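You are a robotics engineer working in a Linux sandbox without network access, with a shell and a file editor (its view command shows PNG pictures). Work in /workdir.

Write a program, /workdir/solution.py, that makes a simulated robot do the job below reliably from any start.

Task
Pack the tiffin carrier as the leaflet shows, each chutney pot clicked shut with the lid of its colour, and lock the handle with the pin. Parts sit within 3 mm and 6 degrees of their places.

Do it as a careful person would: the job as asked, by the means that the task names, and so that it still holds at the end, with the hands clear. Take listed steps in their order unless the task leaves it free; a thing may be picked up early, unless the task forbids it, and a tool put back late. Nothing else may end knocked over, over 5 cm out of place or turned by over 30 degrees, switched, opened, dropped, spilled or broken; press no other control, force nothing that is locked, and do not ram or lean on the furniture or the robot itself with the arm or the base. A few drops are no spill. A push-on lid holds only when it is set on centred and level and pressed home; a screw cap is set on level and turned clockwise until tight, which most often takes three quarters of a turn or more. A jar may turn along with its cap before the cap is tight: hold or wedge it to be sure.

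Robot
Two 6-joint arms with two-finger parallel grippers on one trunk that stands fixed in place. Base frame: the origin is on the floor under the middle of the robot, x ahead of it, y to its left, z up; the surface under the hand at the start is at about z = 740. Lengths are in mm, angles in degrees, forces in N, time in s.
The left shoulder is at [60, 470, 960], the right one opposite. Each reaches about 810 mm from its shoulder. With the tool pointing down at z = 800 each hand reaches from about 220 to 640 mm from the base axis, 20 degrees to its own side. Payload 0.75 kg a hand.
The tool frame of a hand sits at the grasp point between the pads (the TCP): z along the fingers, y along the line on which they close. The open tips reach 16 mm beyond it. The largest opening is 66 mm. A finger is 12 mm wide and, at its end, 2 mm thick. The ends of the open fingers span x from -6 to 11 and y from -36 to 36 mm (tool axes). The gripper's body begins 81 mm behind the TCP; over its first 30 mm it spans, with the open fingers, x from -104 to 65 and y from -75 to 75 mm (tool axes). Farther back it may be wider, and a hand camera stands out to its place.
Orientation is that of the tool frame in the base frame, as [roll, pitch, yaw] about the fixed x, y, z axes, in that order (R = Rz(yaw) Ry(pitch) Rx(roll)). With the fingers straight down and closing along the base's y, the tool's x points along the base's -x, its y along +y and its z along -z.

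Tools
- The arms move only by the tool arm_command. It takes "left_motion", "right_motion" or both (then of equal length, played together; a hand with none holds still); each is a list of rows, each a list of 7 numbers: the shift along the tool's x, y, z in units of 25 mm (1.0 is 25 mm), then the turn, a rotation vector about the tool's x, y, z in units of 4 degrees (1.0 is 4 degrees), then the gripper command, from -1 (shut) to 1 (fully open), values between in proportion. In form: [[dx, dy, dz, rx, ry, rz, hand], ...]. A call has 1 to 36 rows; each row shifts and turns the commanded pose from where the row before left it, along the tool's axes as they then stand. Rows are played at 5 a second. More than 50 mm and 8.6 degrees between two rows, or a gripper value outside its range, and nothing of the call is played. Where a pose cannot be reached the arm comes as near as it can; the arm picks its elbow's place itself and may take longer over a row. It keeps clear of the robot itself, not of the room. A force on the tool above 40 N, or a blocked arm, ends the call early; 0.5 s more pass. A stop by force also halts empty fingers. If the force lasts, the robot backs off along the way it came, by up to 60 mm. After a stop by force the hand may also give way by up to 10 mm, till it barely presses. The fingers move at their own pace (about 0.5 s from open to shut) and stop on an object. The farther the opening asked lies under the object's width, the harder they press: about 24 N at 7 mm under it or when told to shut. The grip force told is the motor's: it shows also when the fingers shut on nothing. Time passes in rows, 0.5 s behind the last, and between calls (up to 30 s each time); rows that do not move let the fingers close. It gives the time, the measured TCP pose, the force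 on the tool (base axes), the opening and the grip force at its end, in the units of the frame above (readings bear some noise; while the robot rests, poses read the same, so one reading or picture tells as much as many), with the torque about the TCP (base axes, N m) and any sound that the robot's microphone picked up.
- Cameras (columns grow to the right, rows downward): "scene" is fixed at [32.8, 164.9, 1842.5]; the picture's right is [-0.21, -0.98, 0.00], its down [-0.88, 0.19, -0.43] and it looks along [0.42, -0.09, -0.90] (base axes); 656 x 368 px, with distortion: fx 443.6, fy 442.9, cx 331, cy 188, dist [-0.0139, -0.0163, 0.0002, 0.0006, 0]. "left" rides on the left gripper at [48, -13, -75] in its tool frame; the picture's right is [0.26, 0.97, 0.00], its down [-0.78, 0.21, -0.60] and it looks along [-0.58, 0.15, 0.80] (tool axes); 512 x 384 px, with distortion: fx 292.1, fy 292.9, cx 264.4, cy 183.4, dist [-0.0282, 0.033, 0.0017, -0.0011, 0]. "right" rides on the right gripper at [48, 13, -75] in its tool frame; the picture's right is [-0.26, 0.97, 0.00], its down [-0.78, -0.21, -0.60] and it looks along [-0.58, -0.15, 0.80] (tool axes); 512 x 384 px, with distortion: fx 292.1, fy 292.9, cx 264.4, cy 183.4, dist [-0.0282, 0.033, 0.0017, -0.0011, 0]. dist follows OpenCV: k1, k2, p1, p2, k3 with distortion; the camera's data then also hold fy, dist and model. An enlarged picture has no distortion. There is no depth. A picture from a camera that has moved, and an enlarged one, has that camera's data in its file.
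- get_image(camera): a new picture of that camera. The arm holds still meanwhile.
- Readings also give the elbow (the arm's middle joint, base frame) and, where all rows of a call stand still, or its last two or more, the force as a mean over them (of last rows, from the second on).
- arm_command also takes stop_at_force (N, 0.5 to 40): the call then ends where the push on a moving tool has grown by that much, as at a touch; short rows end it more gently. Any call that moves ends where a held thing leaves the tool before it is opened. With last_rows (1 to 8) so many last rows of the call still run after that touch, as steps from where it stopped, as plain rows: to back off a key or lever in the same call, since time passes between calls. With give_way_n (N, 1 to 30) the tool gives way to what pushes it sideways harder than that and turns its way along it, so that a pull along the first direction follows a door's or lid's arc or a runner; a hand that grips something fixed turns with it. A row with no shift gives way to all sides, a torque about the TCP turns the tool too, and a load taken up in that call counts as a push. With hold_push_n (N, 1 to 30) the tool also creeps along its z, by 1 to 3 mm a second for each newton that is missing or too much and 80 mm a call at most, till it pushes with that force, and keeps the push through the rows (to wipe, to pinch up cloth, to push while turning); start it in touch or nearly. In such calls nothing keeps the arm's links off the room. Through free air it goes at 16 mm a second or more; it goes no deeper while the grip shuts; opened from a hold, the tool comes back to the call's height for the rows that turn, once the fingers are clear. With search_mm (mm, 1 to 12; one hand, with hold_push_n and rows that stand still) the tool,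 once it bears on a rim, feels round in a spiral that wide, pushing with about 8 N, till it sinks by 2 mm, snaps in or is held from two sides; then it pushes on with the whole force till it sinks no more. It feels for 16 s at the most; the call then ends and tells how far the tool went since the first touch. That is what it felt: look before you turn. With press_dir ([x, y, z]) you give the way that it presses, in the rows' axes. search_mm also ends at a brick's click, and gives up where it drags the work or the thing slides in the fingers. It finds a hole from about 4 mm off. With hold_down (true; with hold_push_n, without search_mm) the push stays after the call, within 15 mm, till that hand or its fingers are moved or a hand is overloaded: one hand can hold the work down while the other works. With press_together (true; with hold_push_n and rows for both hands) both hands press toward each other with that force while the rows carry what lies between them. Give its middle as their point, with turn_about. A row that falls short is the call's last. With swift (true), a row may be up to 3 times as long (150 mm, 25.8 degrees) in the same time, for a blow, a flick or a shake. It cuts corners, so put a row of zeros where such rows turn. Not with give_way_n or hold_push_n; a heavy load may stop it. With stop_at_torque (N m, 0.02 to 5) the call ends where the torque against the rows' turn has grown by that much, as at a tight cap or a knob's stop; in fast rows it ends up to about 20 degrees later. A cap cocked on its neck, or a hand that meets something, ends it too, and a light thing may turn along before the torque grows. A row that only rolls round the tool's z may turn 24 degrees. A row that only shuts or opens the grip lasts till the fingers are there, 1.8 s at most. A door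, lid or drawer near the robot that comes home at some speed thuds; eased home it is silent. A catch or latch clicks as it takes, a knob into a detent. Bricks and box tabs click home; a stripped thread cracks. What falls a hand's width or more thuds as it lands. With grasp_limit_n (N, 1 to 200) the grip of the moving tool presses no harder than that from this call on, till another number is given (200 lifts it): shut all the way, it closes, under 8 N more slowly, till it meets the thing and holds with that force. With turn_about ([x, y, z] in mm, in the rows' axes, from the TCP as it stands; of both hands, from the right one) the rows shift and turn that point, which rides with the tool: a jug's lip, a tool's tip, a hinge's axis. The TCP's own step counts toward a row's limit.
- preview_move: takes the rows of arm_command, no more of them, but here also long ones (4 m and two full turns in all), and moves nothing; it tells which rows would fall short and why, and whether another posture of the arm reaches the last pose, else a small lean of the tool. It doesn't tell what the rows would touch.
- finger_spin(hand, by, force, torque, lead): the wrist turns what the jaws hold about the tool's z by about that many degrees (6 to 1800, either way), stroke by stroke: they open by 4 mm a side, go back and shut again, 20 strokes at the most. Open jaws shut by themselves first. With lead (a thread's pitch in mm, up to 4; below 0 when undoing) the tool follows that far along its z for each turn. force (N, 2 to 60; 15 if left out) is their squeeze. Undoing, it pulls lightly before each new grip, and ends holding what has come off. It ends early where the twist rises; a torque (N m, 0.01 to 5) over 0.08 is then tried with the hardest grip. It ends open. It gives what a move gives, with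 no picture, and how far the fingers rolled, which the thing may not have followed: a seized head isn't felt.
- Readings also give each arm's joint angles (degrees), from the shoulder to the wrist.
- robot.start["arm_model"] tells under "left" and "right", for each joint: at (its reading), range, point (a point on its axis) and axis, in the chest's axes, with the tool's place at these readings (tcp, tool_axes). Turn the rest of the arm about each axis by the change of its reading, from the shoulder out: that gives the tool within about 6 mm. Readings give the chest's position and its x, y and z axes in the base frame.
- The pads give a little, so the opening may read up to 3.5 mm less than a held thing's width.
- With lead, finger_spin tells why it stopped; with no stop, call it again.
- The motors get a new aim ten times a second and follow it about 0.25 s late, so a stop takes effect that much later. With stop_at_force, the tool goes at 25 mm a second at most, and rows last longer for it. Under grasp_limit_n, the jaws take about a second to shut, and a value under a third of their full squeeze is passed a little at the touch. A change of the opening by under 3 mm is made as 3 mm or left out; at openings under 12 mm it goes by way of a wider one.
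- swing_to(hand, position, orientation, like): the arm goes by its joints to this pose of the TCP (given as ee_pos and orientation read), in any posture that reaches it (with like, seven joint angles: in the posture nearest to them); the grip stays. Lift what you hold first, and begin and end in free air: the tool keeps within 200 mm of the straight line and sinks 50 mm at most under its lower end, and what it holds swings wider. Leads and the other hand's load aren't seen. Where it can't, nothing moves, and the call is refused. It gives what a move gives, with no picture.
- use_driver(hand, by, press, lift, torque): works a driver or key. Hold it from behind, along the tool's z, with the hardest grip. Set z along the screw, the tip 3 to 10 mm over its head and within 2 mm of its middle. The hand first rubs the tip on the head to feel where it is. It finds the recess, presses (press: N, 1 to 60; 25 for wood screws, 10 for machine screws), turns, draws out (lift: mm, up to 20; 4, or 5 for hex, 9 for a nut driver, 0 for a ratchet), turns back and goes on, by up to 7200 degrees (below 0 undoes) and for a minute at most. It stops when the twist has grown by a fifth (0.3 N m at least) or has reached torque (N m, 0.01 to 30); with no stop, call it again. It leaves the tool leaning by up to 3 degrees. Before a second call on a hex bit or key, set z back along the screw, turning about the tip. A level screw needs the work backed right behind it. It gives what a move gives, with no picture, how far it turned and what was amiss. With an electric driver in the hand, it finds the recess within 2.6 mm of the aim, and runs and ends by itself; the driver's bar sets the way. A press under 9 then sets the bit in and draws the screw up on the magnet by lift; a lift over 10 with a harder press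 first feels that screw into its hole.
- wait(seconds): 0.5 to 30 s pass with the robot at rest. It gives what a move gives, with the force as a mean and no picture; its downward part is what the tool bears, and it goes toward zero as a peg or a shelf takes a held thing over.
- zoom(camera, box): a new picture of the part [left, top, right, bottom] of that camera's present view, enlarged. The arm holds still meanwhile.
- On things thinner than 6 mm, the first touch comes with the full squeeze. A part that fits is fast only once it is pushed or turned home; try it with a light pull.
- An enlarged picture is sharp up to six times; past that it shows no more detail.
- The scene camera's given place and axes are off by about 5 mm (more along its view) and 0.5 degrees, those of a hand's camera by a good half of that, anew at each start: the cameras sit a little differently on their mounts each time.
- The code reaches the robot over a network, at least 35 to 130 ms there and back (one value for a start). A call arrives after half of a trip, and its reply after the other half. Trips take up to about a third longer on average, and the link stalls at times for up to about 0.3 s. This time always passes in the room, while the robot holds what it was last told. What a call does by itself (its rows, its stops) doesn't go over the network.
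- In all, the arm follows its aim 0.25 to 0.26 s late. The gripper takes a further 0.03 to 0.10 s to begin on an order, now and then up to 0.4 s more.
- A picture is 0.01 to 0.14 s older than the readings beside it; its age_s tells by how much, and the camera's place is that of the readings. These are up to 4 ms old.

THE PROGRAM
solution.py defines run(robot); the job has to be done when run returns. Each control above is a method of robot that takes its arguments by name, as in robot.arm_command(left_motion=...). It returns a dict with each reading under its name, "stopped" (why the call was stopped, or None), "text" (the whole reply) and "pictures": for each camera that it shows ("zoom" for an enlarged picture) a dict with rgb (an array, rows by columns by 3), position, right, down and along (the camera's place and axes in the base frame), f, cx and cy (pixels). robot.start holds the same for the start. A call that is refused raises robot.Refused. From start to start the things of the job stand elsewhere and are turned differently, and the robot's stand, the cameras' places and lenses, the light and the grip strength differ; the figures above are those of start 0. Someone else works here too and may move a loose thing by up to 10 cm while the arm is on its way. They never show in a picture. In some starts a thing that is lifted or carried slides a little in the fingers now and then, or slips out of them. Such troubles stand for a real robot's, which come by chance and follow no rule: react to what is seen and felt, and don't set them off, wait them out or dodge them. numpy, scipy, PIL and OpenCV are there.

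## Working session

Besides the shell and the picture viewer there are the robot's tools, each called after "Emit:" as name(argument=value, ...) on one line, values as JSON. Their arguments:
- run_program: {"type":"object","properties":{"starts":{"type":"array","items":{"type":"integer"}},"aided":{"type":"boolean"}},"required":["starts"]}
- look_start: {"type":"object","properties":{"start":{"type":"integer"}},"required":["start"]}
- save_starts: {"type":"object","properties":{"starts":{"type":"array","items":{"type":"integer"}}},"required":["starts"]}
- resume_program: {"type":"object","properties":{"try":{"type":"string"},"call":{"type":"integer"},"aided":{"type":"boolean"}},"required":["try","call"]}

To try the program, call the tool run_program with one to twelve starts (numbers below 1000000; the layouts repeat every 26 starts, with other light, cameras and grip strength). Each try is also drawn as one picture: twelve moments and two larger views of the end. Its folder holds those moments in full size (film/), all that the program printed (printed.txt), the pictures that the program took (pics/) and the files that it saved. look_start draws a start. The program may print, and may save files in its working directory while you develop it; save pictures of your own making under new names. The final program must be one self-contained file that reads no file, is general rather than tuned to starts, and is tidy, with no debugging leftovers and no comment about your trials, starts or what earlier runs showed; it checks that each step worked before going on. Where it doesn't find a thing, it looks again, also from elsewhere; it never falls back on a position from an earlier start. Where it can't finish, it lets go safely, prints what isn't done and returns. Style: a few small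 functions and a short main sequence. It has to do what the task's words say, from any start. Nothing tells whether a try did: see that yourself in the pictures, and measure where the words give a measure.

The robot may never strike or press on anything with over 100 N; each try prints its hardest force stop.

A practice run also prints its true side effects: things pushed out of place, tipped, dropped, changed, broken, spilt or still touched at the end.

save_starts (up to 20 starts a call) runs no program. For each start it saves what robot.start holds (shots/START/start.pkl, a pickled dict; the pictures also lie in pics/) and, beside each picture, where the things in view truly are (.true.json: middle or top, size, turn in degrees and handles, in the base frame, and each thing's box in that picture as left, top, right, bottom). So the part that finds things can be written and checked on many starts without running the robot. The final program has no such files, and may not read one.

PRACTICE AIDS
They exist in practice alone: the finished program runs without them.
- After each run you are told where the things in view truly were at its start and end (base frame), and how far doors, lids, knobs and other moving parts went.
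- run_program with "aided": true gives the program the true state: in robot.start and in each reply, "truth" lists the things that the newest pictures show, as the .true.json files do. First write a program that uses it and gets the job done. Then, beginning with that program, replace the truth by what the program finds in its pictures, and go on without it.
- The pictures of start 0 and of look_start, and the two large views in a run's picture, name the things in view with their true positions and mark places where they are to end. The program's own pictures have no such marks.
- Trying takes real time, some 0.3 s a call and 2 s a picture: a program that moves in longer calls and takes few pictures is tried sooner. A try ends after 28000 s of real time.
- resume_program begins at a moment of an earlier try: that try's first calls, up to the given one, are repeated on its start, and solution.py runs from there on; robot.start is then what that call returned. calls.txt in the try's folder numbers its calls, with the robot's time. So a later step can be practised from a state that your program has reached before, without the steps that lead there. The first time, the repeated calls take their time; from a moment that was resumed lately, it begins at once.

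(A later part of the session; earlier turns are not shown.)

```bash
cd /workdir && cat src/d_shapes.py src/e_fit.py
```

```text
# ---------------------------------------------------------------- the parts' shapes

def disc(radius, z, n=72, x=0.0):
    a = np.arange(n) * 2 * np.pi / n
    return np.column_stack([x + radius * np.cos(a), radius * np.sin(a), np.full(n, float(z))])


def can(radius, z0, z1, n=48):
    return np.vstack([disc(radius, z0, n), disc(radius, z1, n)])


def rod(radius, x0, x1, z=0.0, n=32):
    return can(radius, x0, x1, n)[:, [2, 0, 1]] + Z * z


def box(xs, ys, zs):
    return np.array(list(itertools.product(xs, ys, zs)), float)


def ball(radius, n=400):
    z, a = np.linspace(-1, 1, n), np.arange(n) * np.pi * (3 - 5 ** 0.5)
    return radius * np.column_stack([np.sqrt(1 - z * z) * np.cos(a), np.sqrt(1 - z * z) * np.sin(a), z])


def span(low, high, step=4.0):
    return np.linspace(low, high, int((high - low) / step) + 2)


def beads(radius, *points):
    """Spheres as rows of x, y, z and radius; bodies to keep clear of are made of them."""
    points = np.vstack(points)
    return np.column_stack([points, np.full(len(points), float(radius))])


def carry_beads(T, body):
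    return np.column_stack([carry(T, body[:, :3]), body[:, 3]])


def likeness(colours, cue):
    """From 0 to 1: how much these colours look like a part with this cue, and not like the table."""
    logs = np.log(colours + 4)
    a, b = logs[..., 0] - logs[..., 1], logs[..., 1] - logs[..., 2]
    ramp = lambda v, low, high: np.clip((v - low) / (high - low), 0, 1)
    if cue == "green":
        return ramp(-a, 0.05, 0.3) * ramp(b, -0.02, 0.1)
    if cue == "red":
        return ramp(1.3 * a - b, 0.15, 0.55)
    if cue == "food":
        return ramp(b - 1.3 * a, 0.08, 0.3) * ramp(a, -0.15, -0.05)
    if cue == "warm":
        return ramp(a + b, 0.35, 0.85)
    if cue == "black":
        return ramp(-logs[..., 0], -5.0, -4.3) * ramp(-a - b, -0.6, -0.3)
    if cue == "vivid":
        return ramp(abs(1.3 * a - b), 0.18, 0.32)
    if cue == "paper":
        return ramp(logs[..., 1], 4.6, 4.9) * ramp(-a - b, -0.6, -0.3)
    return ramp(-a - b, -0.6, -0.15)


PLAIN = {"steel": "any", "food": "warm"}


class Shape:
    """A rigid part as convex pieces, each with the colour cue of its outline ("any": just an edge).

    The first piece's cue and its middle height serve to find the part. body is what a hand must keep clear
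    of, rest the height of its origin above the table, period the turn after which it looks the same (0: it
    is round), freedom the sigma of its pose as it lies about, and slack how far its outline may stray.
    """

    def __init__(self, name, pieces, body=(), rest=0.0, period=0, freedom=(8, 8, 5, 0, 0, 0), slack=0.15, rough=None):
        self.name, self.pieces, self.rest, self.period, self.rough = name, pieces, rest, period, rough or self
        self.body, self.freedom, self.slack = np.vstack([np.zeros((0, 4)), *body]), np.array(freedom, float), slack
        self.corners = np.vstack([points for points, _ in pieces])
        self.middle = (self.corners.min(0) + self.corners.max(0)) / 2
        self.hull = np.vstack([self.corners, self.corners[self.corners[:, 2] < 100] * [1, 1, 0]])
        self.size = float(np.linalg.norm(self.corners - self.middle, axis=1).max())
        self.small = self.size < 45

    def squashed(self, M):
        return Shape(self.name, [(carry(M, points), cue) for points, cue in self.pieces], slack=self.slack)

    def plain(self):
        """The shape as it is seen against steel: food shows by any warm hue, and steel by its edges alone."""
        pieces = [(points, PLAIN.get(cue, cue)) for points, cue in self.pieces]
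        plain = Shape(self.name, pieces, (), self.rest, self.period, self.freedom, self.slack)
        return plain if self.pieces[0][1] in PLAIN else self


RIM, RIM_HEIGHT, TIN_FLOOR, SEAT, PITCH = 61.5, 48.4, 4.0, 6.0, 42.0
LANE, WELL, QUARTER, CAP_HEIGHT, HANDLE_HEIGHT = 31.5, 38.1, 25.0, 20.0, 151.4
POST, POST_TOP, HOLE_HEIGHT = 67.5, 174.3, 159.5
TURNING = (8, 8, 3, 0, 0, 6)

TIN = Shape("tin", [(disc(RIM, RIM_HEIGHT, 96), "steel")]
            + [(box([62 * sx, 75 * sx], [8.5 * sy, 11 * sy], [44]), "steel") for sx in (1, -1) for sy in (1, -1)],
            [beads(1, *(disc(RIM - 1, z, 96) for z in span(12, 47, 8))), beads(3, box([-72, -66, 66, 72], [-9, 9], [37]))],
            period=180, freedom=TURNING)
RIM_TOP = [(disc(60.85, RIM_HEIGHT, 128), 1.7)] + [
    (box(span(64 * sx, 73 * sx, 2 * sx), [9.75 * sy], [41.1]), 2.4) for sx in (1, -1) for sy in (1, -1)]
INSIDES = [
    Shape("ribbed tin", [(box(span(-46, 46, 3), [y], [17.3]), 2.4) for y in (-15.5, 15.5)],
          [beads(1, box(span(-48, 48), [-15.5, 15.5], [16.3]))]),
    Shape("three-well tin", [(disc(18.1, 12.6, 36, x), 1.8) for x in (-WELL, 0, WELL)],
          [beads(1, *(disc(18, 11.6, 24, x) for x in (-WELL, 0, WELL)))]),
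    Shape("quartered tin", [(box(span(-55, 55, 3), [0], [26.5]), 2.4), (box([0], span(-55, 55, 3), [26.5]), 2.4)],
          [beads(1, box(span(-58, 58), [0], [18, 25.5]), box([0], span(-58, 58), [18, 25.5]))])]
TINS = [Shape(inside.name, RIM_TOP + inside.pieces, [TIN.body, inside.body], period=180, freedom=TURNING, rough=TIN)
        for inside in INSIDES]

BASE = Shape("base", [(disc(72, 6, 96), "steel")])
POSTS = Shape("uprights", [(np.vstack([box([s * (POST - 1.25), s * (POST + 1.25)], [-7, 7], [130, 166.3]),
                                       box([s * (POST - 1), s * (POST + 1)], [-2.4, 2.4], [POST_TOP])]), "any") for s in (1, -1)])
HOLES = Shape("holes", POSTS.pieces + [(rod(4.3, s * POST - 1.25, s * POST - 1.2, HOLE_HEIGHT), "any") for s in (1, -1)])
CARRIER = Shape("carrier", BASE.pieces + POSTS.pieces,
                [beads(5, disc(67, 6, 64)), beads(1.3, box([-POST, POST], [-5.7, 0, 5.7], span(10, POST_TOP - 1)))],
                period=180, freedom=TURNING)
LID = Shape("tiffin lid", [(disc(62, 9, 96), "steel"), (can(17.6, 9.8, 19), "black")],
            [beads(3, *(disc(r, 6, 64) for r in (25, 42, 59)), disc(14.5, 16, 16))], freedom=(8, 8, 3, 0, 0, 0))
HANDLE = Shape("handle", [(box([-78, 78], [-14, 14], [2.5]), "steel"),
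                          (np.vstack([rod(9, -33.5, 33.5, 44), rod(7.5, -35, 35, 44)]), "black")],
               [beads(2, box(span(-76, 76), [-12, 0, 12], [1])), beads(3, box([-46, 46], [-8, 8], span(4, 44))),
                beads(9, box(span(-36, 36), [0], [44]))], rest=20.6, period=180, freedom=TURNING)
PIN = Shape("pin", [(rod(3, -78, 77), "steel"), (np.vstack([rod(9, -100.5, -81.5), rod(7.5, -102, -80)]), "black")],
            [beads(3, box(span(-78, 77), [0], [0])), beads(9, box(span(-95, -87), [0], [0]))],
            rest=24.2, period=360, freedom=TURNING)
TIP = Shape("tip", [(np.vstack([rod(3, 62, 77), rod(1.6, 79, 80)]), "steel")], slack=0.05)
STAND = beads(2, box(span(-90, 90, 6), span(-22, 22, 6), [6]), box([-66, -60, -54, 54, 60, 66], span(-22, 22), [20]))

ROLL = Shape("cheela roll", [(rod(12.8, -34.5, 34.5), "food")],
             [beads(13, box(span(-22, 22), [0], [0])), beads(4, rod(9, -31, 31, n=10))],
             rest=12.6, period=180, freedom=(8, 8, 5, 0, 6, 8), slack=0.4)
LADDOO = Shape("laddoo", [(ball(17.0), "food")], [beads(17, np.zeros(3))], rest=16.3, slack=0.4)
POTS = {colour: Shape(colour + " pot", [(can(radius, 0.5, 26.7), colour)], [beads(3, can(13, 3, 24, 20), can(13, 10, 17, 20))])
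        for colour, radius in (("green", 15.6), ("red", 16.0))}
CAPS = {colour: Shape(colour + " lid", [(can(18.4, 0, 9.5), colour)], [beads(5, disc(13.4, 5, 16), disc(4, 5, 4))])
        for colour in ("green", "red")}

# ---------------------------------------------------------------- finding and fitting

def outline(view, points, T):
    """Points along a convex piece's outline in a view, with their pixels and outward normals."""
    uv = view.project(carry(T, points))
    k = cv2.convexHull(uv.astype(np.float32), returnPoints=False)[:, 0]
    k = np.r_[k, k[0]]
    sides = np.diff(uv[k], axis=0)
    run = np.r_[0, np.cumsum(np.linalg.norm(sides, axis=1))]
    n = int(np.clip(run[-1] / 4, 12, 100))
    at = (np.arange(n) + 0.5) * run[-1] / n
    P = np.column_stack([np.interp(at, run, points[k, axis]) for axis in range(3)])
    along = unit(sides[np.minimum(np.searchsorted(run, at, "right"), len(sides)) - 1])
    return P, view.project(carry(T, P)), np.column_stack([along[:, 1], -along[:, 0]])


def edge_profiles(view, points, cue, T, s, wide):
    """Across a convex piece's outline, at these offsets: how strong an edge is, and how like the piece's own."""
    P, uv, normal = outline(view, points, T)
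    at = lambda d: view.sample(uv[:, None] + normal[:, None] * (s + d)[:, None])
    (within, clear_within), (beyond, clear_beyond) = at(-wide), at(wide)
    if cue == "any":
        likely = np.linalg.norm(np.log(within + 20) - np.log(beyond + 20), axis=2) / 0.3
    else:
        likely = (likeness(within, cue) - likeness(beyond, cue)) / 0.7
    return P, uv, normal, np.linalg.norm(at(0.5)[0] - at(-0.5)[0], axis=2), likely * clear_within * clear_beyond


def ridge_profiles(view, points, width, T, s):
    """The same across a bright level strip of this width, such as the top of a steel rim."""
    ahead = unit(np.gradient(points, axis=0))
    uv, on, beside = (view.project(carry(T, points + d)) for d in (0, ahead, np.cross(Z, ahead) * width / 2))
    normal = unit(on - uv)[:, ::-1] * [1, -1]
    half = np.maximum(abs(np.sum((beside - uv) * normal, 1, keepdims=True)), 1.0)
    samples = [view.sample(uv[:, None] + normal[:, None] * (s + side * (half + d))[..., None]) for d in (-0.8, 0.8) for side in (1, -1)]
    white = np.log([np.minimum(colours[..., 1], colours[..., 2]) + 20 for colours, _ in samples])
    strength = np.sqrt(np.maximum(white[:2] - white[2:], 0).prod(0))
    return points, uv, normal, strength, strength / 0.1 * samples[2][1] * samples[3][1]


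def edge_marks(view, shape, T, reach, plain=True):
    """For each outline point in sight: the point, the edge's pixel, the normal, the edge's offset in mm
    and whether there is a likely edge within reach at all. Pieces without a colour cue count if plain."""
    mm = view.pixel(carry(T, shape.middle))
    far = max(reach / mm, 1.5)
    step = max(0.5, far / 24)
    s = np.arange(-round(far / step), round(far / step) + 1) * step
    marks = [np.zeros((0, 9))]
    for points, cue in [piece for piece in shape.pieces if plain or piece[1] != "any"]:
        if isinstance(cue, str):
            P, uv, normal, strength, likely = edge_profiles(view, points, cue, T, s, 1.5 if cue == "any" else max(2, 0.5 / mm))
        else:
            P, uv, normal, strength, likely = ridge_profiles(view, points, cue, T, s)
        likely = np.clip(likely, 0, 1)
        k = np.argmax((np.sqrt(strength) * likely * np.exp(-(s / far) ** 2))[:, 1:-1], 1) + 1
        rows = np.arange(len(k))
        low, peak, high = (strength[rows, k + d] for d in (-1, 0, 1))
        offset = s[k] + step * np.clip((low - high) / np.minimum(2 * (low - 2 * peak + high), -1e-3), -1, 1)
        found = likely[rows, k] > 0.3
        marks.append(np.column_stack([P, uv + normal * offset[:, None], normal, offset * mm, found])[view.sample(uv)[1]])
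    return np.vstack(marks)


def mark_misses(view, T, marks):
    """By how many pixels the outline at pose T misses these edge marks."""
    return np.sum((view.project(carry(T, marks[:, :3])) - marks[:, 3:5]) * marks[:, 5:7], axis=1)


def nudge(T, x, about):
    return about @ shift(x[:3]) @ turn(x[3:]) @ inv(about) @ T


def views_of(views, shape, T, most=8):
    """Those views that show this place best."""
    point = carry(T, shape.middle)
    seen = [view for view in views if view.sample(view.project(point[None]))[1][0]]
    return sorted(seen, key=lambda view: view.pixel(point) / unit(view.eye - point)[2] ** 2)[:most]


def support(views, shape, T):
    """The share of the outline in sight that has an edge right on it; 0 if too little is in sight."""
    hits = []
    for view in views:
        near = 2 * shape.slack + max(0.25, 0.7 * view.pixel(carry(T, shape.middle)))
        marks = edge_marks(view, shape, T, min(2.0, 2 * near), shape.pieces[0][1] == "any")
        hits += list(marks[:, 8] * (abs(marks[:, 7]) < near))
    return np.mean(hits) if len(hits) >= 15 else 0.0


def fit(views, shape, T, sigma=None, about=None, reach=8.0):
    """The pose near T at which the shape's outline lies on the pictures' edges, and its support.

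    sigma tells how free the pose is along and about the axes of the frame about (by default the part's own).
    """
    sigma = shape.freedom if sigma is None else np.array(sigma, float)
    about = T if about is None else about
    x = np.zeros(6)
    for reach in np.geomspace(reach, 1.0, 6) if views else ():
        now = nudge(T, x, about)
        seen = [(view, view.pixel(carry(now, shape.middle)), edge_marks(view, shape, now, reach, reach <= 2.2)) for view in views]
        seen = [(view, mm, marks[marks[:, 8] > 0]) for view, mm, marks in seen]

        def misses(x):
            moved = nudge(T, x, about)
            return np.concatenate([mark_misses(view, moved, marks) * mm / np.hypot(shape.slack, 0.4 * mm)
                                   for view, mm, marks in seen])

        x = solve(misses, x, sigma, [1.5 * reach] * 2, trust=0.3 * reach)
    return nudge(T, x, about), support(views, shape, nudge(T, x, about))


def plan_view(views, cue, xs, ys, z, steep=8, doubt=1e-3):
    """The mean likeness of each point of a level grid over the views, the steep ones counting most."""
    grid = np.dstack([*np.meshgrid(xs, ys, indexing="ij"), np.full((len(xs), len(ys)), z)]).astype(np.float32)
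    total, weight = np.zeros((2,) + grid.shape[:2], np.float32)
    for view in views:
        colours, clear = view.sample(view.project(grid))
        w = clear * unit(view.eye - grid)[..., 2] ** steep
        total += w * likeness(colours, cue)
        weight += w
    return total / np.maximum(weight, doubt)


def stencil(shape, yaw, step):
    """A filter that answers to the shape's outline from above: plus just inside it, minus just outside."""
    cue, half = shape.pieces[0][1], int((np.linalg.norm(shape.corners[:, :2], axis=1).max() + 8) / step)
    cover = np.zeros((16 * half + 8,) * 2, np.uint8)
    for points, _ in shape.pieces:
        if abs(points[:, 2].mean() - shape.pieces[0][0][:, 2].mean()) < 5:
            flat = carry(turn(Z * yaw), points)[:, 1::-1] * 8 / step + 8 * half + 4
            cv2.fillConvexPoly(cover, cv2.convexHull(flat.astype(np.int32)), 255)
    cover = cv2.resize(cover.astype(np.float32), (2 * half + 1,) * 2, interpolation=cv2.INTER_AREA)
    kernel = cv2.GaussianBlur(cover, (0, 0), 1.0 / step) - cv2.GaussianBlur(cover, (0, 0), 4.0 / step)
    return 2 * kernel / abs(kernel).sum()


def find(views, shape, low, high, count, z=None):
    """Up to count fitted poses of the shape between these corners of the table, each with its support."""
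    step, z, fine, shape = 2.0, TABLE + shape.rest if z is None else z, shape, shape.rough
    xs, ys = (np.arange(a - shape.size, b + shape.size, step) for a, b in zip(low, high))
    image = plan_view(views, shape.pieces[0][1], xs, ys, z + shape.pieces[0][0][:, 2].mean())
    best, yaws = np.zeros((2,) + image.shape, np.float32)
    for yaw in np.arange(0, max(shape.period, 1), 150 / shape.size):
        answer = cv2.filter2D(image, -1, stencil(shape, yaw, step), borderType=cv2.BORDER_REPLICATE)
        yaws[answer > best], best = yaw, np.maximum(best, answer)
    found = []
    for _ in range(count):
        i, j = np.unravel_index(best.argmax(), best.shape)
        T = upright([xs[i], ys[j], z], yaws[i, j])
        for model in dict.fromkeys([shape, fine]):
            T, share = fit(views_of(views, shape, T), model, T, reach=6.0)
        found.append((T, share))
        cv2.circle(best, (int(j), int(i)), int(0.8 * shape.size / step), 0.0, -1)
    return sorted(found, key=lambda pair: -pair[1])
```

```bash
cd /workdir && cat src/f_world.py src/g_plan.py
```

```text
# ---------------------------------------------------------------- the table and what is on it

SURVEY = [(-50, 25, 50, -10, 110, -100), (-10, 15, 95, -60, 90, -60), (-65, 10, 80, 10, 90, -50), (-65, 5, 90, 15, 85, -15),
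          (-65, 10, 90, 50, 80, 50), (-65, 5, 105, 65, 45, 100), (-65, -5, 100, 35, 45, 115), (-55, 35, 55, 40, 95, 140),
          (-55, 35, 45, 50, 90, 135), (15, 25, 65, 15, 105, 130), (25, 0, 100, -5, 65, 100), (45, -20, 115, -15, 105, 65),
          (45, -10, 125, -55, 85, -20), (25, -10, 120, -60, 65, -30), (40, -5, 115, -60, 75, -80), (25, 25, 70, -55, 70, -110)]
PARK = (20, -35, 120, 0, 90, 0)
AREA = (220, -480), (800, 720)
LEAFLET_SLOPE = 1.75
PLATFORM = beads(10, box(span(130, 208, 13), span(-640, 640, 13), [826]))
KIT = [CARRIER, *TINS, LID, HANDLE, PIN, *[LADDOO] * 4, *[ROLL] * 3, *[POTS["green"]] * 2, POTS["red"], *[CAPS["green"]] * 2, CAPS["red"]]


class Thing:
    """A part of the kit. Its pose is None while it is not found."""

    def __init__(self, shape):
        self.shape, self.name, self.pose, self.home = shape, shape.name, None, None
        self.packed, self.troubles, self.corrections = shape is CARRIER, 0, 0

    def body(self):
        return carry_beads(self.pose, self.shape.body)


class World:
    """Both arms, the parts of the kit, and everything else as spheres to keep clear of."""

    def __init__(self, robot):
        self.arms = self.packer, self.helper = Arm(robot, "left"), Arm(robot, "right")
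        self.things = [Thing(shape) for shape in KIT]
        self.carrier, self.clutter, self.ground = self.things[0], PLATFORM, np.zeros((0, 3))
        self.swerves = itertools.cycle([0, 0, 5, 5, -5, -5])

    def of(self, shape):
        return [thing for thing in self.things if thing.shape is shape]

    def obstacles(self, *but):
        return np.vstack([self.clutter] + [thing.body() for thing in self.things if thing not in but and thing.pose is not None])

    def taken(self):
        return [carry(thing.pose, thing.shape.middle) for thing in self.things if thing.pose is not None]

    def stack(self):
        """The carrier and all that lies in it."""
        held = [arm.load for arm in self.arms]
        return [thing for thing in self.things if thing.pose is not None and thing not in held and inside(self, thing.pose)]

    def top(self):
        """The uppermost of the carrier, the tins in it and their lid."""
        return [thing for thing in self.stack() if thing in self.things[:5]][-1]

    def move_stack(self, thing, pose):
        """Moves the carrier and all that lies in it, so that this one of them is at this pose."""
        change = pose @ inv(thing.pose)
        for other in self.stack():
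            other.pose = change @ other.pose


def inside(world, pose, radius=70):
    return np.linalg.norm((pose - world.carrier.pose)[:2, 3]) < radius


def convincing(shape, share):
    return share > (0.55 if shape.pieces[0][1] in ("green", "red", "food", "warm") else 0.4)


def candidates(views, shape, count, taken, area=AREA, z=None):
    """Up to count convincing poses of the shape that are not where another thing is."""
    poses = []
    for T, share in find(views, shape, *area, 2 * count + 4, z):
        middle = carry(T, shape.middle)
        if convincing(shape, share) and all(np.linalg.norm((middle - other)[:2]) > 22 for other in taken):
            poses.append(T)
            taken = taken + [middle]
    return poses[:count]


def turn_to_posts(views, T):
    """The pose of a carrier whose base is at T, turned so that its uprights match the pictures."""
    views = views_of(views, POSTS, T, 6)
    T = max((upright(T[:3, 3], yaw) for yaw in np.arange(0, 180, 1.0)), key=lambda T: support(views, POSTS, T))
    return fit(views, CARRIER, T, reach=2.0)[0]


def identify(world, views):
    """Gives every thing without a pose one from these views, if it can be found."""
    if world.carrier.pose is None:
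        for T in candidates(views, BASE, 1, world.taken()):
            world.carrier.pose = turn_to_posts(views, T)
    tins = [(thing, inside) for thing, inside in zip(world.things[1:], INSIDES) if thing.pose is None]
    poses = candidates(views, TIN, len(tins), world.taken()) if tins else []
    fits = [[fit(views_of(views, TIN, T), thing.shape, T, reach=4.0)[0] for T in poses] for thing, _ in tins]
    match = [support(views_of(views, TIN, T), inside, T) for (_, inside), row in zip(tins, fits) for T in row]
    for i, j in zip(*linear_sum_assignment(-np.reshape(match, (len(tins), len(poses))))):
        tins[i][0].pose = fits[i][j]
    for shape in dict.fromkeys(KIT[4:]):
        missing = [thing for thing in world.of(shape) if thing.pose is None]
        for thing, T in zip(missing, candidates(views, shape, len(missing), world.taken()) if missing else []):
            thing.pose = T


def refine(world, views, pairs):
    """Fits the calibration and all poses together to the features and the outlines, with the table level."""
    things = [thing for thing in world.things if thing.pose is not None]
    flat = [thing.shape in (CARRIER, LID, *TINS) for thing in things]
    sigma = np.array([thing.shape.freedom for thing in things])
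    sigma[flat, 2] = 0.4
    for _ in range(2):
        seen = [[(view, marks[marks[:, 8] > 0]) for view in views_of(views, thing.shape, thing.pose, 12)
                 for marks in [edge_marks(view, thing.shape, thing.pose, 2.0)]] for thing in things]
        for thing in itertools.compress(things, flat):
            thing.pose[2, 3] = TABLE
        poses = lambda x: [nudge(thing.pose, d, thing.pose) for thing, d in zip(things, x.reshape(-1, 6))]

        def misses(x):
            return np.concatenate([epipolar_misses(views, pairs)] + [
                mark_misses(view, T, marks) * 0.25 / (thing.shape.slack + 0.2)
                for thing, T, sights in zip(things, poses(x), seen) for view, marks in sights])

        for thing, T in zip(things, poses(calibrate(world.arms, views, misses, [2.0, 0.7, 0.5], sigma.ravel()))):
            thing.pose = T


def map_clutter(world, views):
    """Maps the bare table, and the heights of what is not of the kit: leaflets, the board, tall coloured things."""
    xs, ys = (np.arange(a - 80, b + 80, 6.0) for a, b in zip(*AREA))
    for view, thing in itertools.product(views, world.things):
        if thing.pose is not None:
            view.cover(carry(thing.pose, thing.shape.hull), 3.0)
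    covered = plan_view(views, "steel", xs, ys, TABLE + 4) > 0.7
    paper = ndimage.binary_closing(covered & (plan_view(views, "paper", xs, ys, TABLE, 3) > 0.25), np.ones((5, 3)))
    paper = ndimage.binary_opening(paper & (xs > world.carrier.pose[0, 3])[:, None], np.ones((15, 5)))
    depth = np.cumsum(np.cumsum(paper, 0) > 0, 0) * 6.0
    heights = np.maximum(covered * 8.0, np.where(depth < 190, np.minimum(depth * LEAFLET_SLOPE, 280), 0))
    for z in range(50, 120, 10):
        tall = ndimage.binary_opening(plan_view(views, "vivid", xs, ys, TABLE + z, 1, 2.0) > 0.6, np.ones((3, 3)))
        heights[tall & (heights < z)] = z
    zs = np.arange(4, 280, 8.0)
    full = heights[..., None] > zs
    skin = full & ~ndimage.binary_erosion(full, border_value=1)
    skin[..., 0] &= ~ndimage.binary_erosion(full[..., 0], iterations=2, border_value=1)
    stands = [carry_beads(upright([*thing.pose[:2, 3], TABLE], yaw_of(thing.pose)), STAND)
              for thing in world.of(HANDLE) + world.of(PIN) if thing.pose is not None]
    world.clutter = np.vstack([beads(4, box(xs, ys, TABLE + zs)[skin.ravel()]), *stands, PLATFORM])
    world.clutter[world.clutter[:, 2] > TABLE + 25, 3] = 9
    world.ground = box(xs, ys, [TABLE])[ndimage.binary_erosion(heights == 0, iterations=4).ravel()]

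# ---------------------------------------------------------------- planning grips and ways

class Solid:
    """A convex body, held as planes that bound it."""

    def __init__(self, corners):
        self.corners, self.middle, self.half = corners, (corners.min(0) + corners.max(0)) / 2, np.ptp(corners, axis=0) / 2
        self.normals = np.vstack([np.unique(ConvexHull(corners).equations[:, :3].round(3), axis=0), ball(1, 70)])
        self.offsets = (corners @ self.normals.T).max(0)

    def gap(self, points, radii, enough):
        """The least gap to these spheres (their middles as three rows), or enough if it is more."""
        off = abs(points - self.middle[:, None]) - self.half[:, None]
        near = np.maximum(np.maximum(off[0], off[1]), off[2]) < enough + radii
        return ((self.normals @ points[:, near] - self.offsets[:, None]).max(0) - radii[near]).min(initial=enough)


FINGER = Solid(np.vstack([box(xs, ys, [z]) for z, xs, ys in [
    (16, (-4, 8), (0, 2)), (-29.5, (-22, 23), (2.5, 21)), (-47, (-27.5, 27.5), (3.5, 26)), (-74, (-19, 19), (4, 26))]]))
BODY = [Solid(corners) for corners in (
    box([-20, 20], [-75, 75], [-98, -74]), box([-31, 31], [-50, 50], [-99, -95]), box([-38, 16], [-17, 17], [-131, -98]),
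    np.vstack([box([x], [-21, 21], [z]) for x, z in [(-104, -96), (-114, -118), (-73, -136), (-38, -134), (-38, -115)]]),
    np.vstack([disc(27, -131, 12), can(42, -240, -185, 12)]))]
CAMERA = {side: Solid(np.vstack([ball(13, 30) + [53, -13 * side, -82], [[20, -5 * side, -98]]])) for side in (1, -1)}
DOWN = turn(Y * 180)


def room(arm, T, opening, obstacles, enough=12.0, load=None):
    """The least gap between the hand at T, with its load, and the obstacles or the table.

    The fingers may come closer than the rest, so their gaps count for more.
    """
    points, radii = T[:3, :3].T @ (obstacles[:, :3] - T[:3, 3]).T, obstacles[:, 3]
    folded = np.array([points[0], abs(points[1]) - opening / 2, points[2]])
    tips = carry(T, box([-4, 8], [-opening / 2 - 2, opening / 2 + 2], [16]))[:, 2].min() - TABLE
    gap = min(enough, 3 * tips, 2 + 1.5 * FINGER.gap(folded, radii, (enough - 2) / 1.5))
    for solid in BODY + [CAMERA[arm.side]] + ([load] if load else []):
        if gap > -3:
            gap = solid.gap(points, radii, min(gap, (solid.corners @ T[2, :3]).min() + T[2, 3] - TABLE))
    return gap


def around(obstacles, point, radius):
    """Those obstacles that a hand working at this point may meet."""
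    offsets = obstacles[:, :3] - point
    return obstacles[np.hypot(offsets[:, 0], offsets[:, 1]) < np.minimum(radius, 90 + 3 * (offsets[:, 2] + 10))]


class Grip:
    """A way to hold a part: the tool's pose in the part's frame, the width between the pads, the squeeze,
    the height from which the part is let go, and a cost for being awkward."""

    def __init__(self, contact, pad, lean, width, force, tilt=0.0, drop=0.0, cost=0.0, aside=0.0):
        self.pose = contact @ turn(X * tilt) @ turn(Y * -lean) @ DOWN @ shift([-2 - aside, 0, -pad])
        self.width, self.force, self.drop = width, force, drop
        self.cost = cost + 0.1 * ((lean + 5) / 25) ** 2 + 0.05 * (tilt / 25) ** 2 + 0.03 * drop


@functools.cache
def grips_of(shape, use="pack"):
    """The ways to hold a part: to pack it, to shift it on the table, or to slide it where it lies."""
    leans = range(-45, 56, 5) if use == "shift" else range(-30, 46, 5)
    if shape in TINS:
        return [Grip(turn(Z * side) @ shift([0, RIM - 1, RIM_HEIGHT - 19]) @ turn(Z * flip), 16, lean, 2, 200,
                     cost=abs(lean) / 100 + abs(side) / 300)
                for side in (-16, 0, 16) for flip in (0, 180) for lean in range(-30, 31, 5)]
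    if shape is ROLL and use == "shift":
        return [Grip(shift(X * along), max(12, 8 + abs(tilt) / 5), lean, 25, 3, tilt, 1, abs(along) / 150)
                for along in (-20, -10, 0, 10, 20) for lean in leans[1::2] for tilt in range(-32, 33, 8)]
    if shape is ROLL and use == "slide":
        return [Grip(shift(X * along), pad, lean, 25, 3, tilt, cost=abs(along) / 100 + (pad - 17) / 15)
                for along in (-12, 0, 12) for pad in (17, 19, 21) for lean in range(-24, 41, 8) for tilt in range(-42, 43, 6)]
    if shape is LADDOO and use == "shift":
        return [Grip(np.eye(4), 12, lean, 33, 4.5, tilt, 1) for lean in leans for tilt in range(-20, 21, 10)]
    if shape is LADDOO and use == "slide":
        return [Grip(np.eye(4), pad, lean, 33, 4.5, tilt, cost=(pad - 17) / 15) for pad in (17, 19, 21) for lean in leans for tilt in (-8, 0, 8)]
    if shape is ROLL:
        return [Grip(shift(X * along), 13.5, lean, 25, 3, tilt, 5 + abs(tilt) / 4 + more, abs(along) / 150)
                for along in range(-20, 21, 8) for lean in range(-24, 41, 8) for tilt in range(-42, 43, 6) for more in (0, 3, 6, 9)]
    if shape is LADDOO:
        return [Grip(np.eye(4), 13, lean, 33, 4.5, tilt, drop) for lean in leans for tilt in (-8, 0, 8) for drop in (1, 3, 5, 8)]
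    if shape in POTS.values():
        return [Grip(shift(Z * z), 16, lean, 32, 10, cost=abs(z - 16) / 60) for lean in leans for z in (16, 20)]
    if shape in CAPS.values():
        return [Grip(shift(Z * (2.8 + abs(lean) / 25)), 16, lean, 36.5, 10, aside=np.clip(lean / 6, -3, 3)) for lean in leans]
    if shape is LID:
        return [Grip(shift(Z * (12 + abs(lean) / 15)), 16, lean, 35, 200) for lean in leans]
    if shape is HANDLE:
        return [Grip(shift(Z * 44), 10, lean, 18, 200, tilt) for lean in leans for tilt in range(-20, 21, 10)]
    return [Grip(shift(X * -91), 10, lean, 18, 200, cost=abs(lean - 15) / 40) for lean in range(-15, 56, 5)]


def alike(shape, pose):
    """The poses in which the part looks the same as in this one."""
    if shape is PIN:
        return [frame(pose[:3, 3], Z, pose[:3, 0]) @ turn(X * roll) for roll in sorted(range(-80, 81, 5), key=abs)]
    return [pose @ turn(Z * yaw) for yaw in range(0, 360, shape.period or 10)]


def ways_out(world, shape, pose):
    """Lists of shifts that lead a part from this pose out into free air."""
    if not inside(world, pose):
        return [[Z * z for z in (0, 15, 40)]]
    if shape is PIN:
        return [[-pose[:3, 0] * x for x in (0, 25, 80, 170)]]
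    top = world.carrier.pose[2, 3] + POST_TOP + 12 + shape.rest * shape.small - pose[2, 3]
    if not shape.small:
        return [[Z * z for z in (0, 15, (top + 15) / 2, top)]]
    across = world.carrier.pose[:3, 1] * -np.sign(world.carrier.pose[0, 1])
    return [[Z * z for z in (0, 15, 45)] + [Z * (45 + k * max(top - 45, 30)) + across * k * out for k in (0.3, 0.6, 1)]
            for out in (0, 60)]


def way_in(world, pose, grip, way_out):
    """The shifts by which the open hand comes to a part: along its fingers, or as the part leaves the carrier."""
    return way_out if inside(world, pose) else [-(pose @ grip.pose)[:3, 2] * z for z in (0, 20, 40, 60)]


def strain(q):
    """A cost for joints near their limits."""
    return (0.2 * np.exp((q[1] - 68) / 2) + 0.1 * np.exp((30 - q[2]) / 10) + 0.03 * (q[3] / 60) ** 2
            + 0.2 * np.exp((15 - q[4]) / 3) + 0.03 * (q[5] / 150) ** 2)


def rate(world, arm, thing, grip, pose, obstacles, picking, worst=2.5, spare=4.0):
    """The least risk of using this grip at one of the poses that are like this one, that pose, and the way out."""
    best = worst, None, None
    for P in alike(thing.shape, pose):
        T = shift(Z * (0 if picking else grip.drop)) @ P @ grip.pose
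        q = arm.joints(T, spare)
        if q is None:
            continue
        base = strain(q)
        gap, checks = grip.width + (9 if picking and not inside(world, P) else 4), []
        if picking and not inside(world, P):
            own = np.vstack([obstacles, carry_beads(P, thing.shape.body - [0, 0, 0, 4])])
            checks = list(zip(way_in(world, P, grip, None), [gap, gap, gap, WIDEST], [own] * 4))
        for way in ways_out(world, thing.shape, P):
            risk = base
            for offset, opening, near in checks + [(offset, gap, obstacles) for offset in way]:
                there = arm.joints(shift(offset) @ T, spare - 2)
                if there is None or abs(there - q).max() > 60:
                    break
                risk = max(risk, base + np.exp(-room(arm, shift(offset) @ T, opening, near) / 3) + 0.2 * np.exp((26 - there[2]) / 5))
                if risk >= best[0]:
                    break
            else:
                best = risk, P, way
    return best


class Plan:
    """The least risky of these grips for taking a thing at one pose and setting it down at another."""

    def __init__(self, world, arm, thing, source, target, grips=None, worst=4.0):
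        near_source, near_target = (around(world.obstacles(thing), P[:3, 3], 250) for P in (source, target))
        self.arm, self.risk, self.grip = arm, worst, None
        for grip in sorted(grips or grips_of(thing.shape), key=lambda grip: grip.cost):
            if grip.cost > self.risk - 0.05 or all(arm.joints(P @ grip.pose, 4.0) is None for P in alike(thing.shape, source)):
                continue
            risk, end, _ = rate(world, arm, thing, grip, target, near_target, False, min(2.5, self.risk - grip.cost))
            if end is not None:
                more, start, way = rate(world, arm, thing, grip, source, near_source, True, min(2.5, self.risk - grip.cost - risk))
                if start is not None:
                    self.risk, self.grip, self.source, self.way, self.target = grip.cost + risk + more, grip, start, way, target


def best_plan(world, thing, source, target, use="pack"):
    """The plan of the packing arm, or for the pin that of the arm which does it better."""
    arms = world.arms if thing.shape is PIN else [world.packer]
    return min((Plan(world, arm, thing, source, target, grips_of(thing.shape, use)) for arm in arms), key=lambda plan: plan.risk)


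def good_grips(world, arm, thing, target):
    """Grips of all slants that serve well for setting a thing down at this pose, and the risk of the best."""
    near, least, rated = around(world.obstacles(thing), target[:3, 3], 250), 2.5, {}
    for grip in sorted(grips_of(thing.shape), key=lambda grip: grip.cost):
        slant = tuple(np.round(4 * grip.pose[:2, 2]))
        worst = min(least + 0.6, rated.get(slant, [3.0])[0]) - grip.cost
        risk, end, _ = rate(world, arm, thing, grip, target, near, False, worst) if worst > 0.03 else (0, None, None)
        if end is not None:
            rated[slant], least = (risk + grip.cost, grip), min(least, risk + grip.cost)
    return [grip for risk, grip in rated.values() if risk < least + 0.6], least


def free_points(world, thing, arm):
    """Points of bare table with room for a thing, those first that lie best for this arm and the packing one."""
    gaps = cKDTree(world.obstacles(thing)[:, :2]).query(world.ground[:, :2])[0]
    far = np.max([np.linalg.norm((world.ground - one.shoulder)[:, :2], axis=1) for one in (arm, world.packer)], axis=0)
    merit = np.minimum(gaps, max(55, thing.shape.size + 15)) - 0.25 * np.maximum(far, 480) - 1e3 * (gaps < 28)
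    while True:
        yield (point := world.ground[merit.argmax()])
        merit[np.linalg.norm(world.ground - point, axis=1) < 25] = -np.inf


def free_spots(world, thing, arm, count):
    """Poses for a thing, clear of other things, at so many free points."""
    others, spots = world.obstacles(thing), []
    tree = cKDTree(others[:, :2])
    for point in itertools.islice(free_points(world, thing, arm), count):
        for yaw in range(0, max(thing.shape.period, 1), 15):
            pose = upright(point + Z * thing.shape.rest, yaw)
            body = carry_beads(pose, thing.shape.body)
            if (tree.query(body[:, :2])[0] - body[:, 3]).min() > 10:
                spots.append(pose)
    return spots


def plan_for(world, thing, target):
    """The next move that brings a thing toward its target: straight there, or to a spot where it can be taken better."""
    packer, loose = world.packer, grips_of(thing.shape, "shift")
    grips, least = good_grips(world, packer, thing, target)
    best = best_plan(world, thing, thing.pose, target)
    if best.grip and (best.risk < least + 0.5 or not thing.shape.small):
        return best
    bound = best.risk - 0.4
    for arm in world.arms if grips else ():
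        if not Plan(world, arm, thing, thing.pose, thing.pose, loose).grip:
            continue
        spots = free_spots(world, thing, arm, 8)
        onward = [Plan(world, packer, thing, pose, target, grips).risk for pose in spots]
        if min(onward, default=0) > bound and arm is not packer:
            onward = [2.0 + Plan(world, packer, thing, pose, pose, loose[::3]).risk / 4 for pose in spots]
        for risk, pose in sorted(zip(onward, spots), key=lambda pair: pair[0])[:12]:
            plan = Plan(world, arm, thing, thing.pose, pose, loose, min(4.0, 2 * (bound - risk)))
            if plan.grip:
                best, bound = plan, risk + plan.risk / 2 - 0.05
    if best.grip is None:
        raise Trouble(f"no grip reaches the {thing.name}")
    return best


def nearer(world, arm):
    """A shift, of well under 5 cm, by which the tin in this hand can draw a far carrier better into reach."""
    others, middle, tool = world.obstacles(world.carrier, arm.load), world.carrier.pose[:3, 3], arm.tool()
    shifts = sorted(box(span(-42, 42, 6), span(-42, 42, 6), [0]), key=lambda d: (
        max(np.linalg.norm((middle + d - arm.shoulder)[:2]), 590) + 0.3 * np.linalg.norm(d)))
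    free = lambda d: ((np.linalg.norm((others[:, :3] - middle - d)[:, :2], axis=1) - others[:, 3]).min() > 82
                      and room(arm, shift(d) @ tool, 12, others) > 8)
    return next(d for d in shifts if np.linalg.norm(d) < 10 or (np.linalg.norm(d) < 42 and free(d)))


def burden(arm):
    """What the hand holds, as a solid in the tool's frame."""
    return Solid(carry(arm.hold, arm.load.shape.hull)) if arm.load else None


def vantage(world, arm, point, distance, slant=Z, ray=None):
    """Joint readings, near the present ones, from which the camera sees this point from about that side.

    The point then lies on this ray from the camera, in the tool's axes; by default just past the fingertips.
    """
    ray, now, options = arm.lens()[:3, :3] @ unit([0, -0.22, 1]) if ray is None else ray, arm.tool(arm.wish), []
    for yaw, *lean in itertools.product(range(-180, 180, 30), range(-60, 61, 15), range(-60, 61, 15)):
        R = turn([*lean, 0]) @ turn(Z * (yaw + yaw_of(now))) @ turn(X * 180)
        T = shift(point - carry(R, arm.lens()[:3, 3] + distance * ray)) @ R
        q = arm.joints(T, 3.0)
        if q is not None:
            options.append((100 * np.linalg.norm(carry(R, ray) + unit(slant)) + 0.1 * np.linalg.norm(q - arm.wish), q))
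    obstacles, load = world.obstacles(arm.load), burden(arm)
    for _, q in sorted(options, key=lambda pair: pair[0])[:60]:
        if room(arm, arm.tool(q), WIDEST, obstacles, 24.0, load) > 22:
            return q
    if distance > 400:
        raise Trouble(f"the {arm.name} hand finds no place to look from")
    return vantage(world, arm, point, distance + 30, slant, ray)


def raised(arm, q, z):
    """The joint readings with the tool lifted to this height, and drawn in as far as that needs."""
    T = arm.tool(q)
    inward = unit((arm.shoulder - T[:3, 3]) * [1, 1, 0])
    lifted = (arm.joints(shift(Z * max(z - T[2, 3], 0) + inward * d) @ T) for d in range(0, 240, 20))
    return next((p for p in lifted if p is not None and abs(p - q).max() < 90), q)


def levelled(arm, q):
    """Joint readings near q at which the load is upright."""
    T = arm.tool(q)
    p = arm.joints(spun(T, np.degrees(np.cross((T @ arm.hold)[:3, 2], Z))))
    return q if p is None or abs(p - q).max() > 30 else p


def route(world, arm, goal):
    """Takes the hand to these joint readings by the lowest way that has room."""
    obstacles, load, best = world.obstacles(arm.load), burden(arm), (-np.inf, None)
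    gap = lambda T: room(arm, T, arm.opening, around(obstacles, T[:3, 3] - Z * 70, 300), 30.0, load)
    ends = [(T[:3, 3], gap(T)) for T in (arm.tool(arm.wish), arm.tool(goal))]
    for z in (0, 840, 890, 940, 990, 1040, 1090):
        stops = [arm.wish, raised(arm, arm.wish, z), raised(arm, goal, z), goal]
        path = [q for a, b in zip(stops, stops[1:]) for q in np.linspace(a, b, int(abs(a - b).max() / 2.5) + 2)[1:]]
        if arm.load and arm.load.shape in POTS.values():
            path = [levelled(arm, q) for q in path[:-1]] + [goal]
        poses = [arm.tool(q) for q in path]
        spare = min(gap(T) - min(28, *(g + 0.15 * np.linalg.norm(T[:3, 3] - p) for p, g in ends)) for T in poses)
        best = max(best, (spare, path), key=lambda pair: pair[0])
        if spare > -3:
            break
    arm.travel(*best[1])
```

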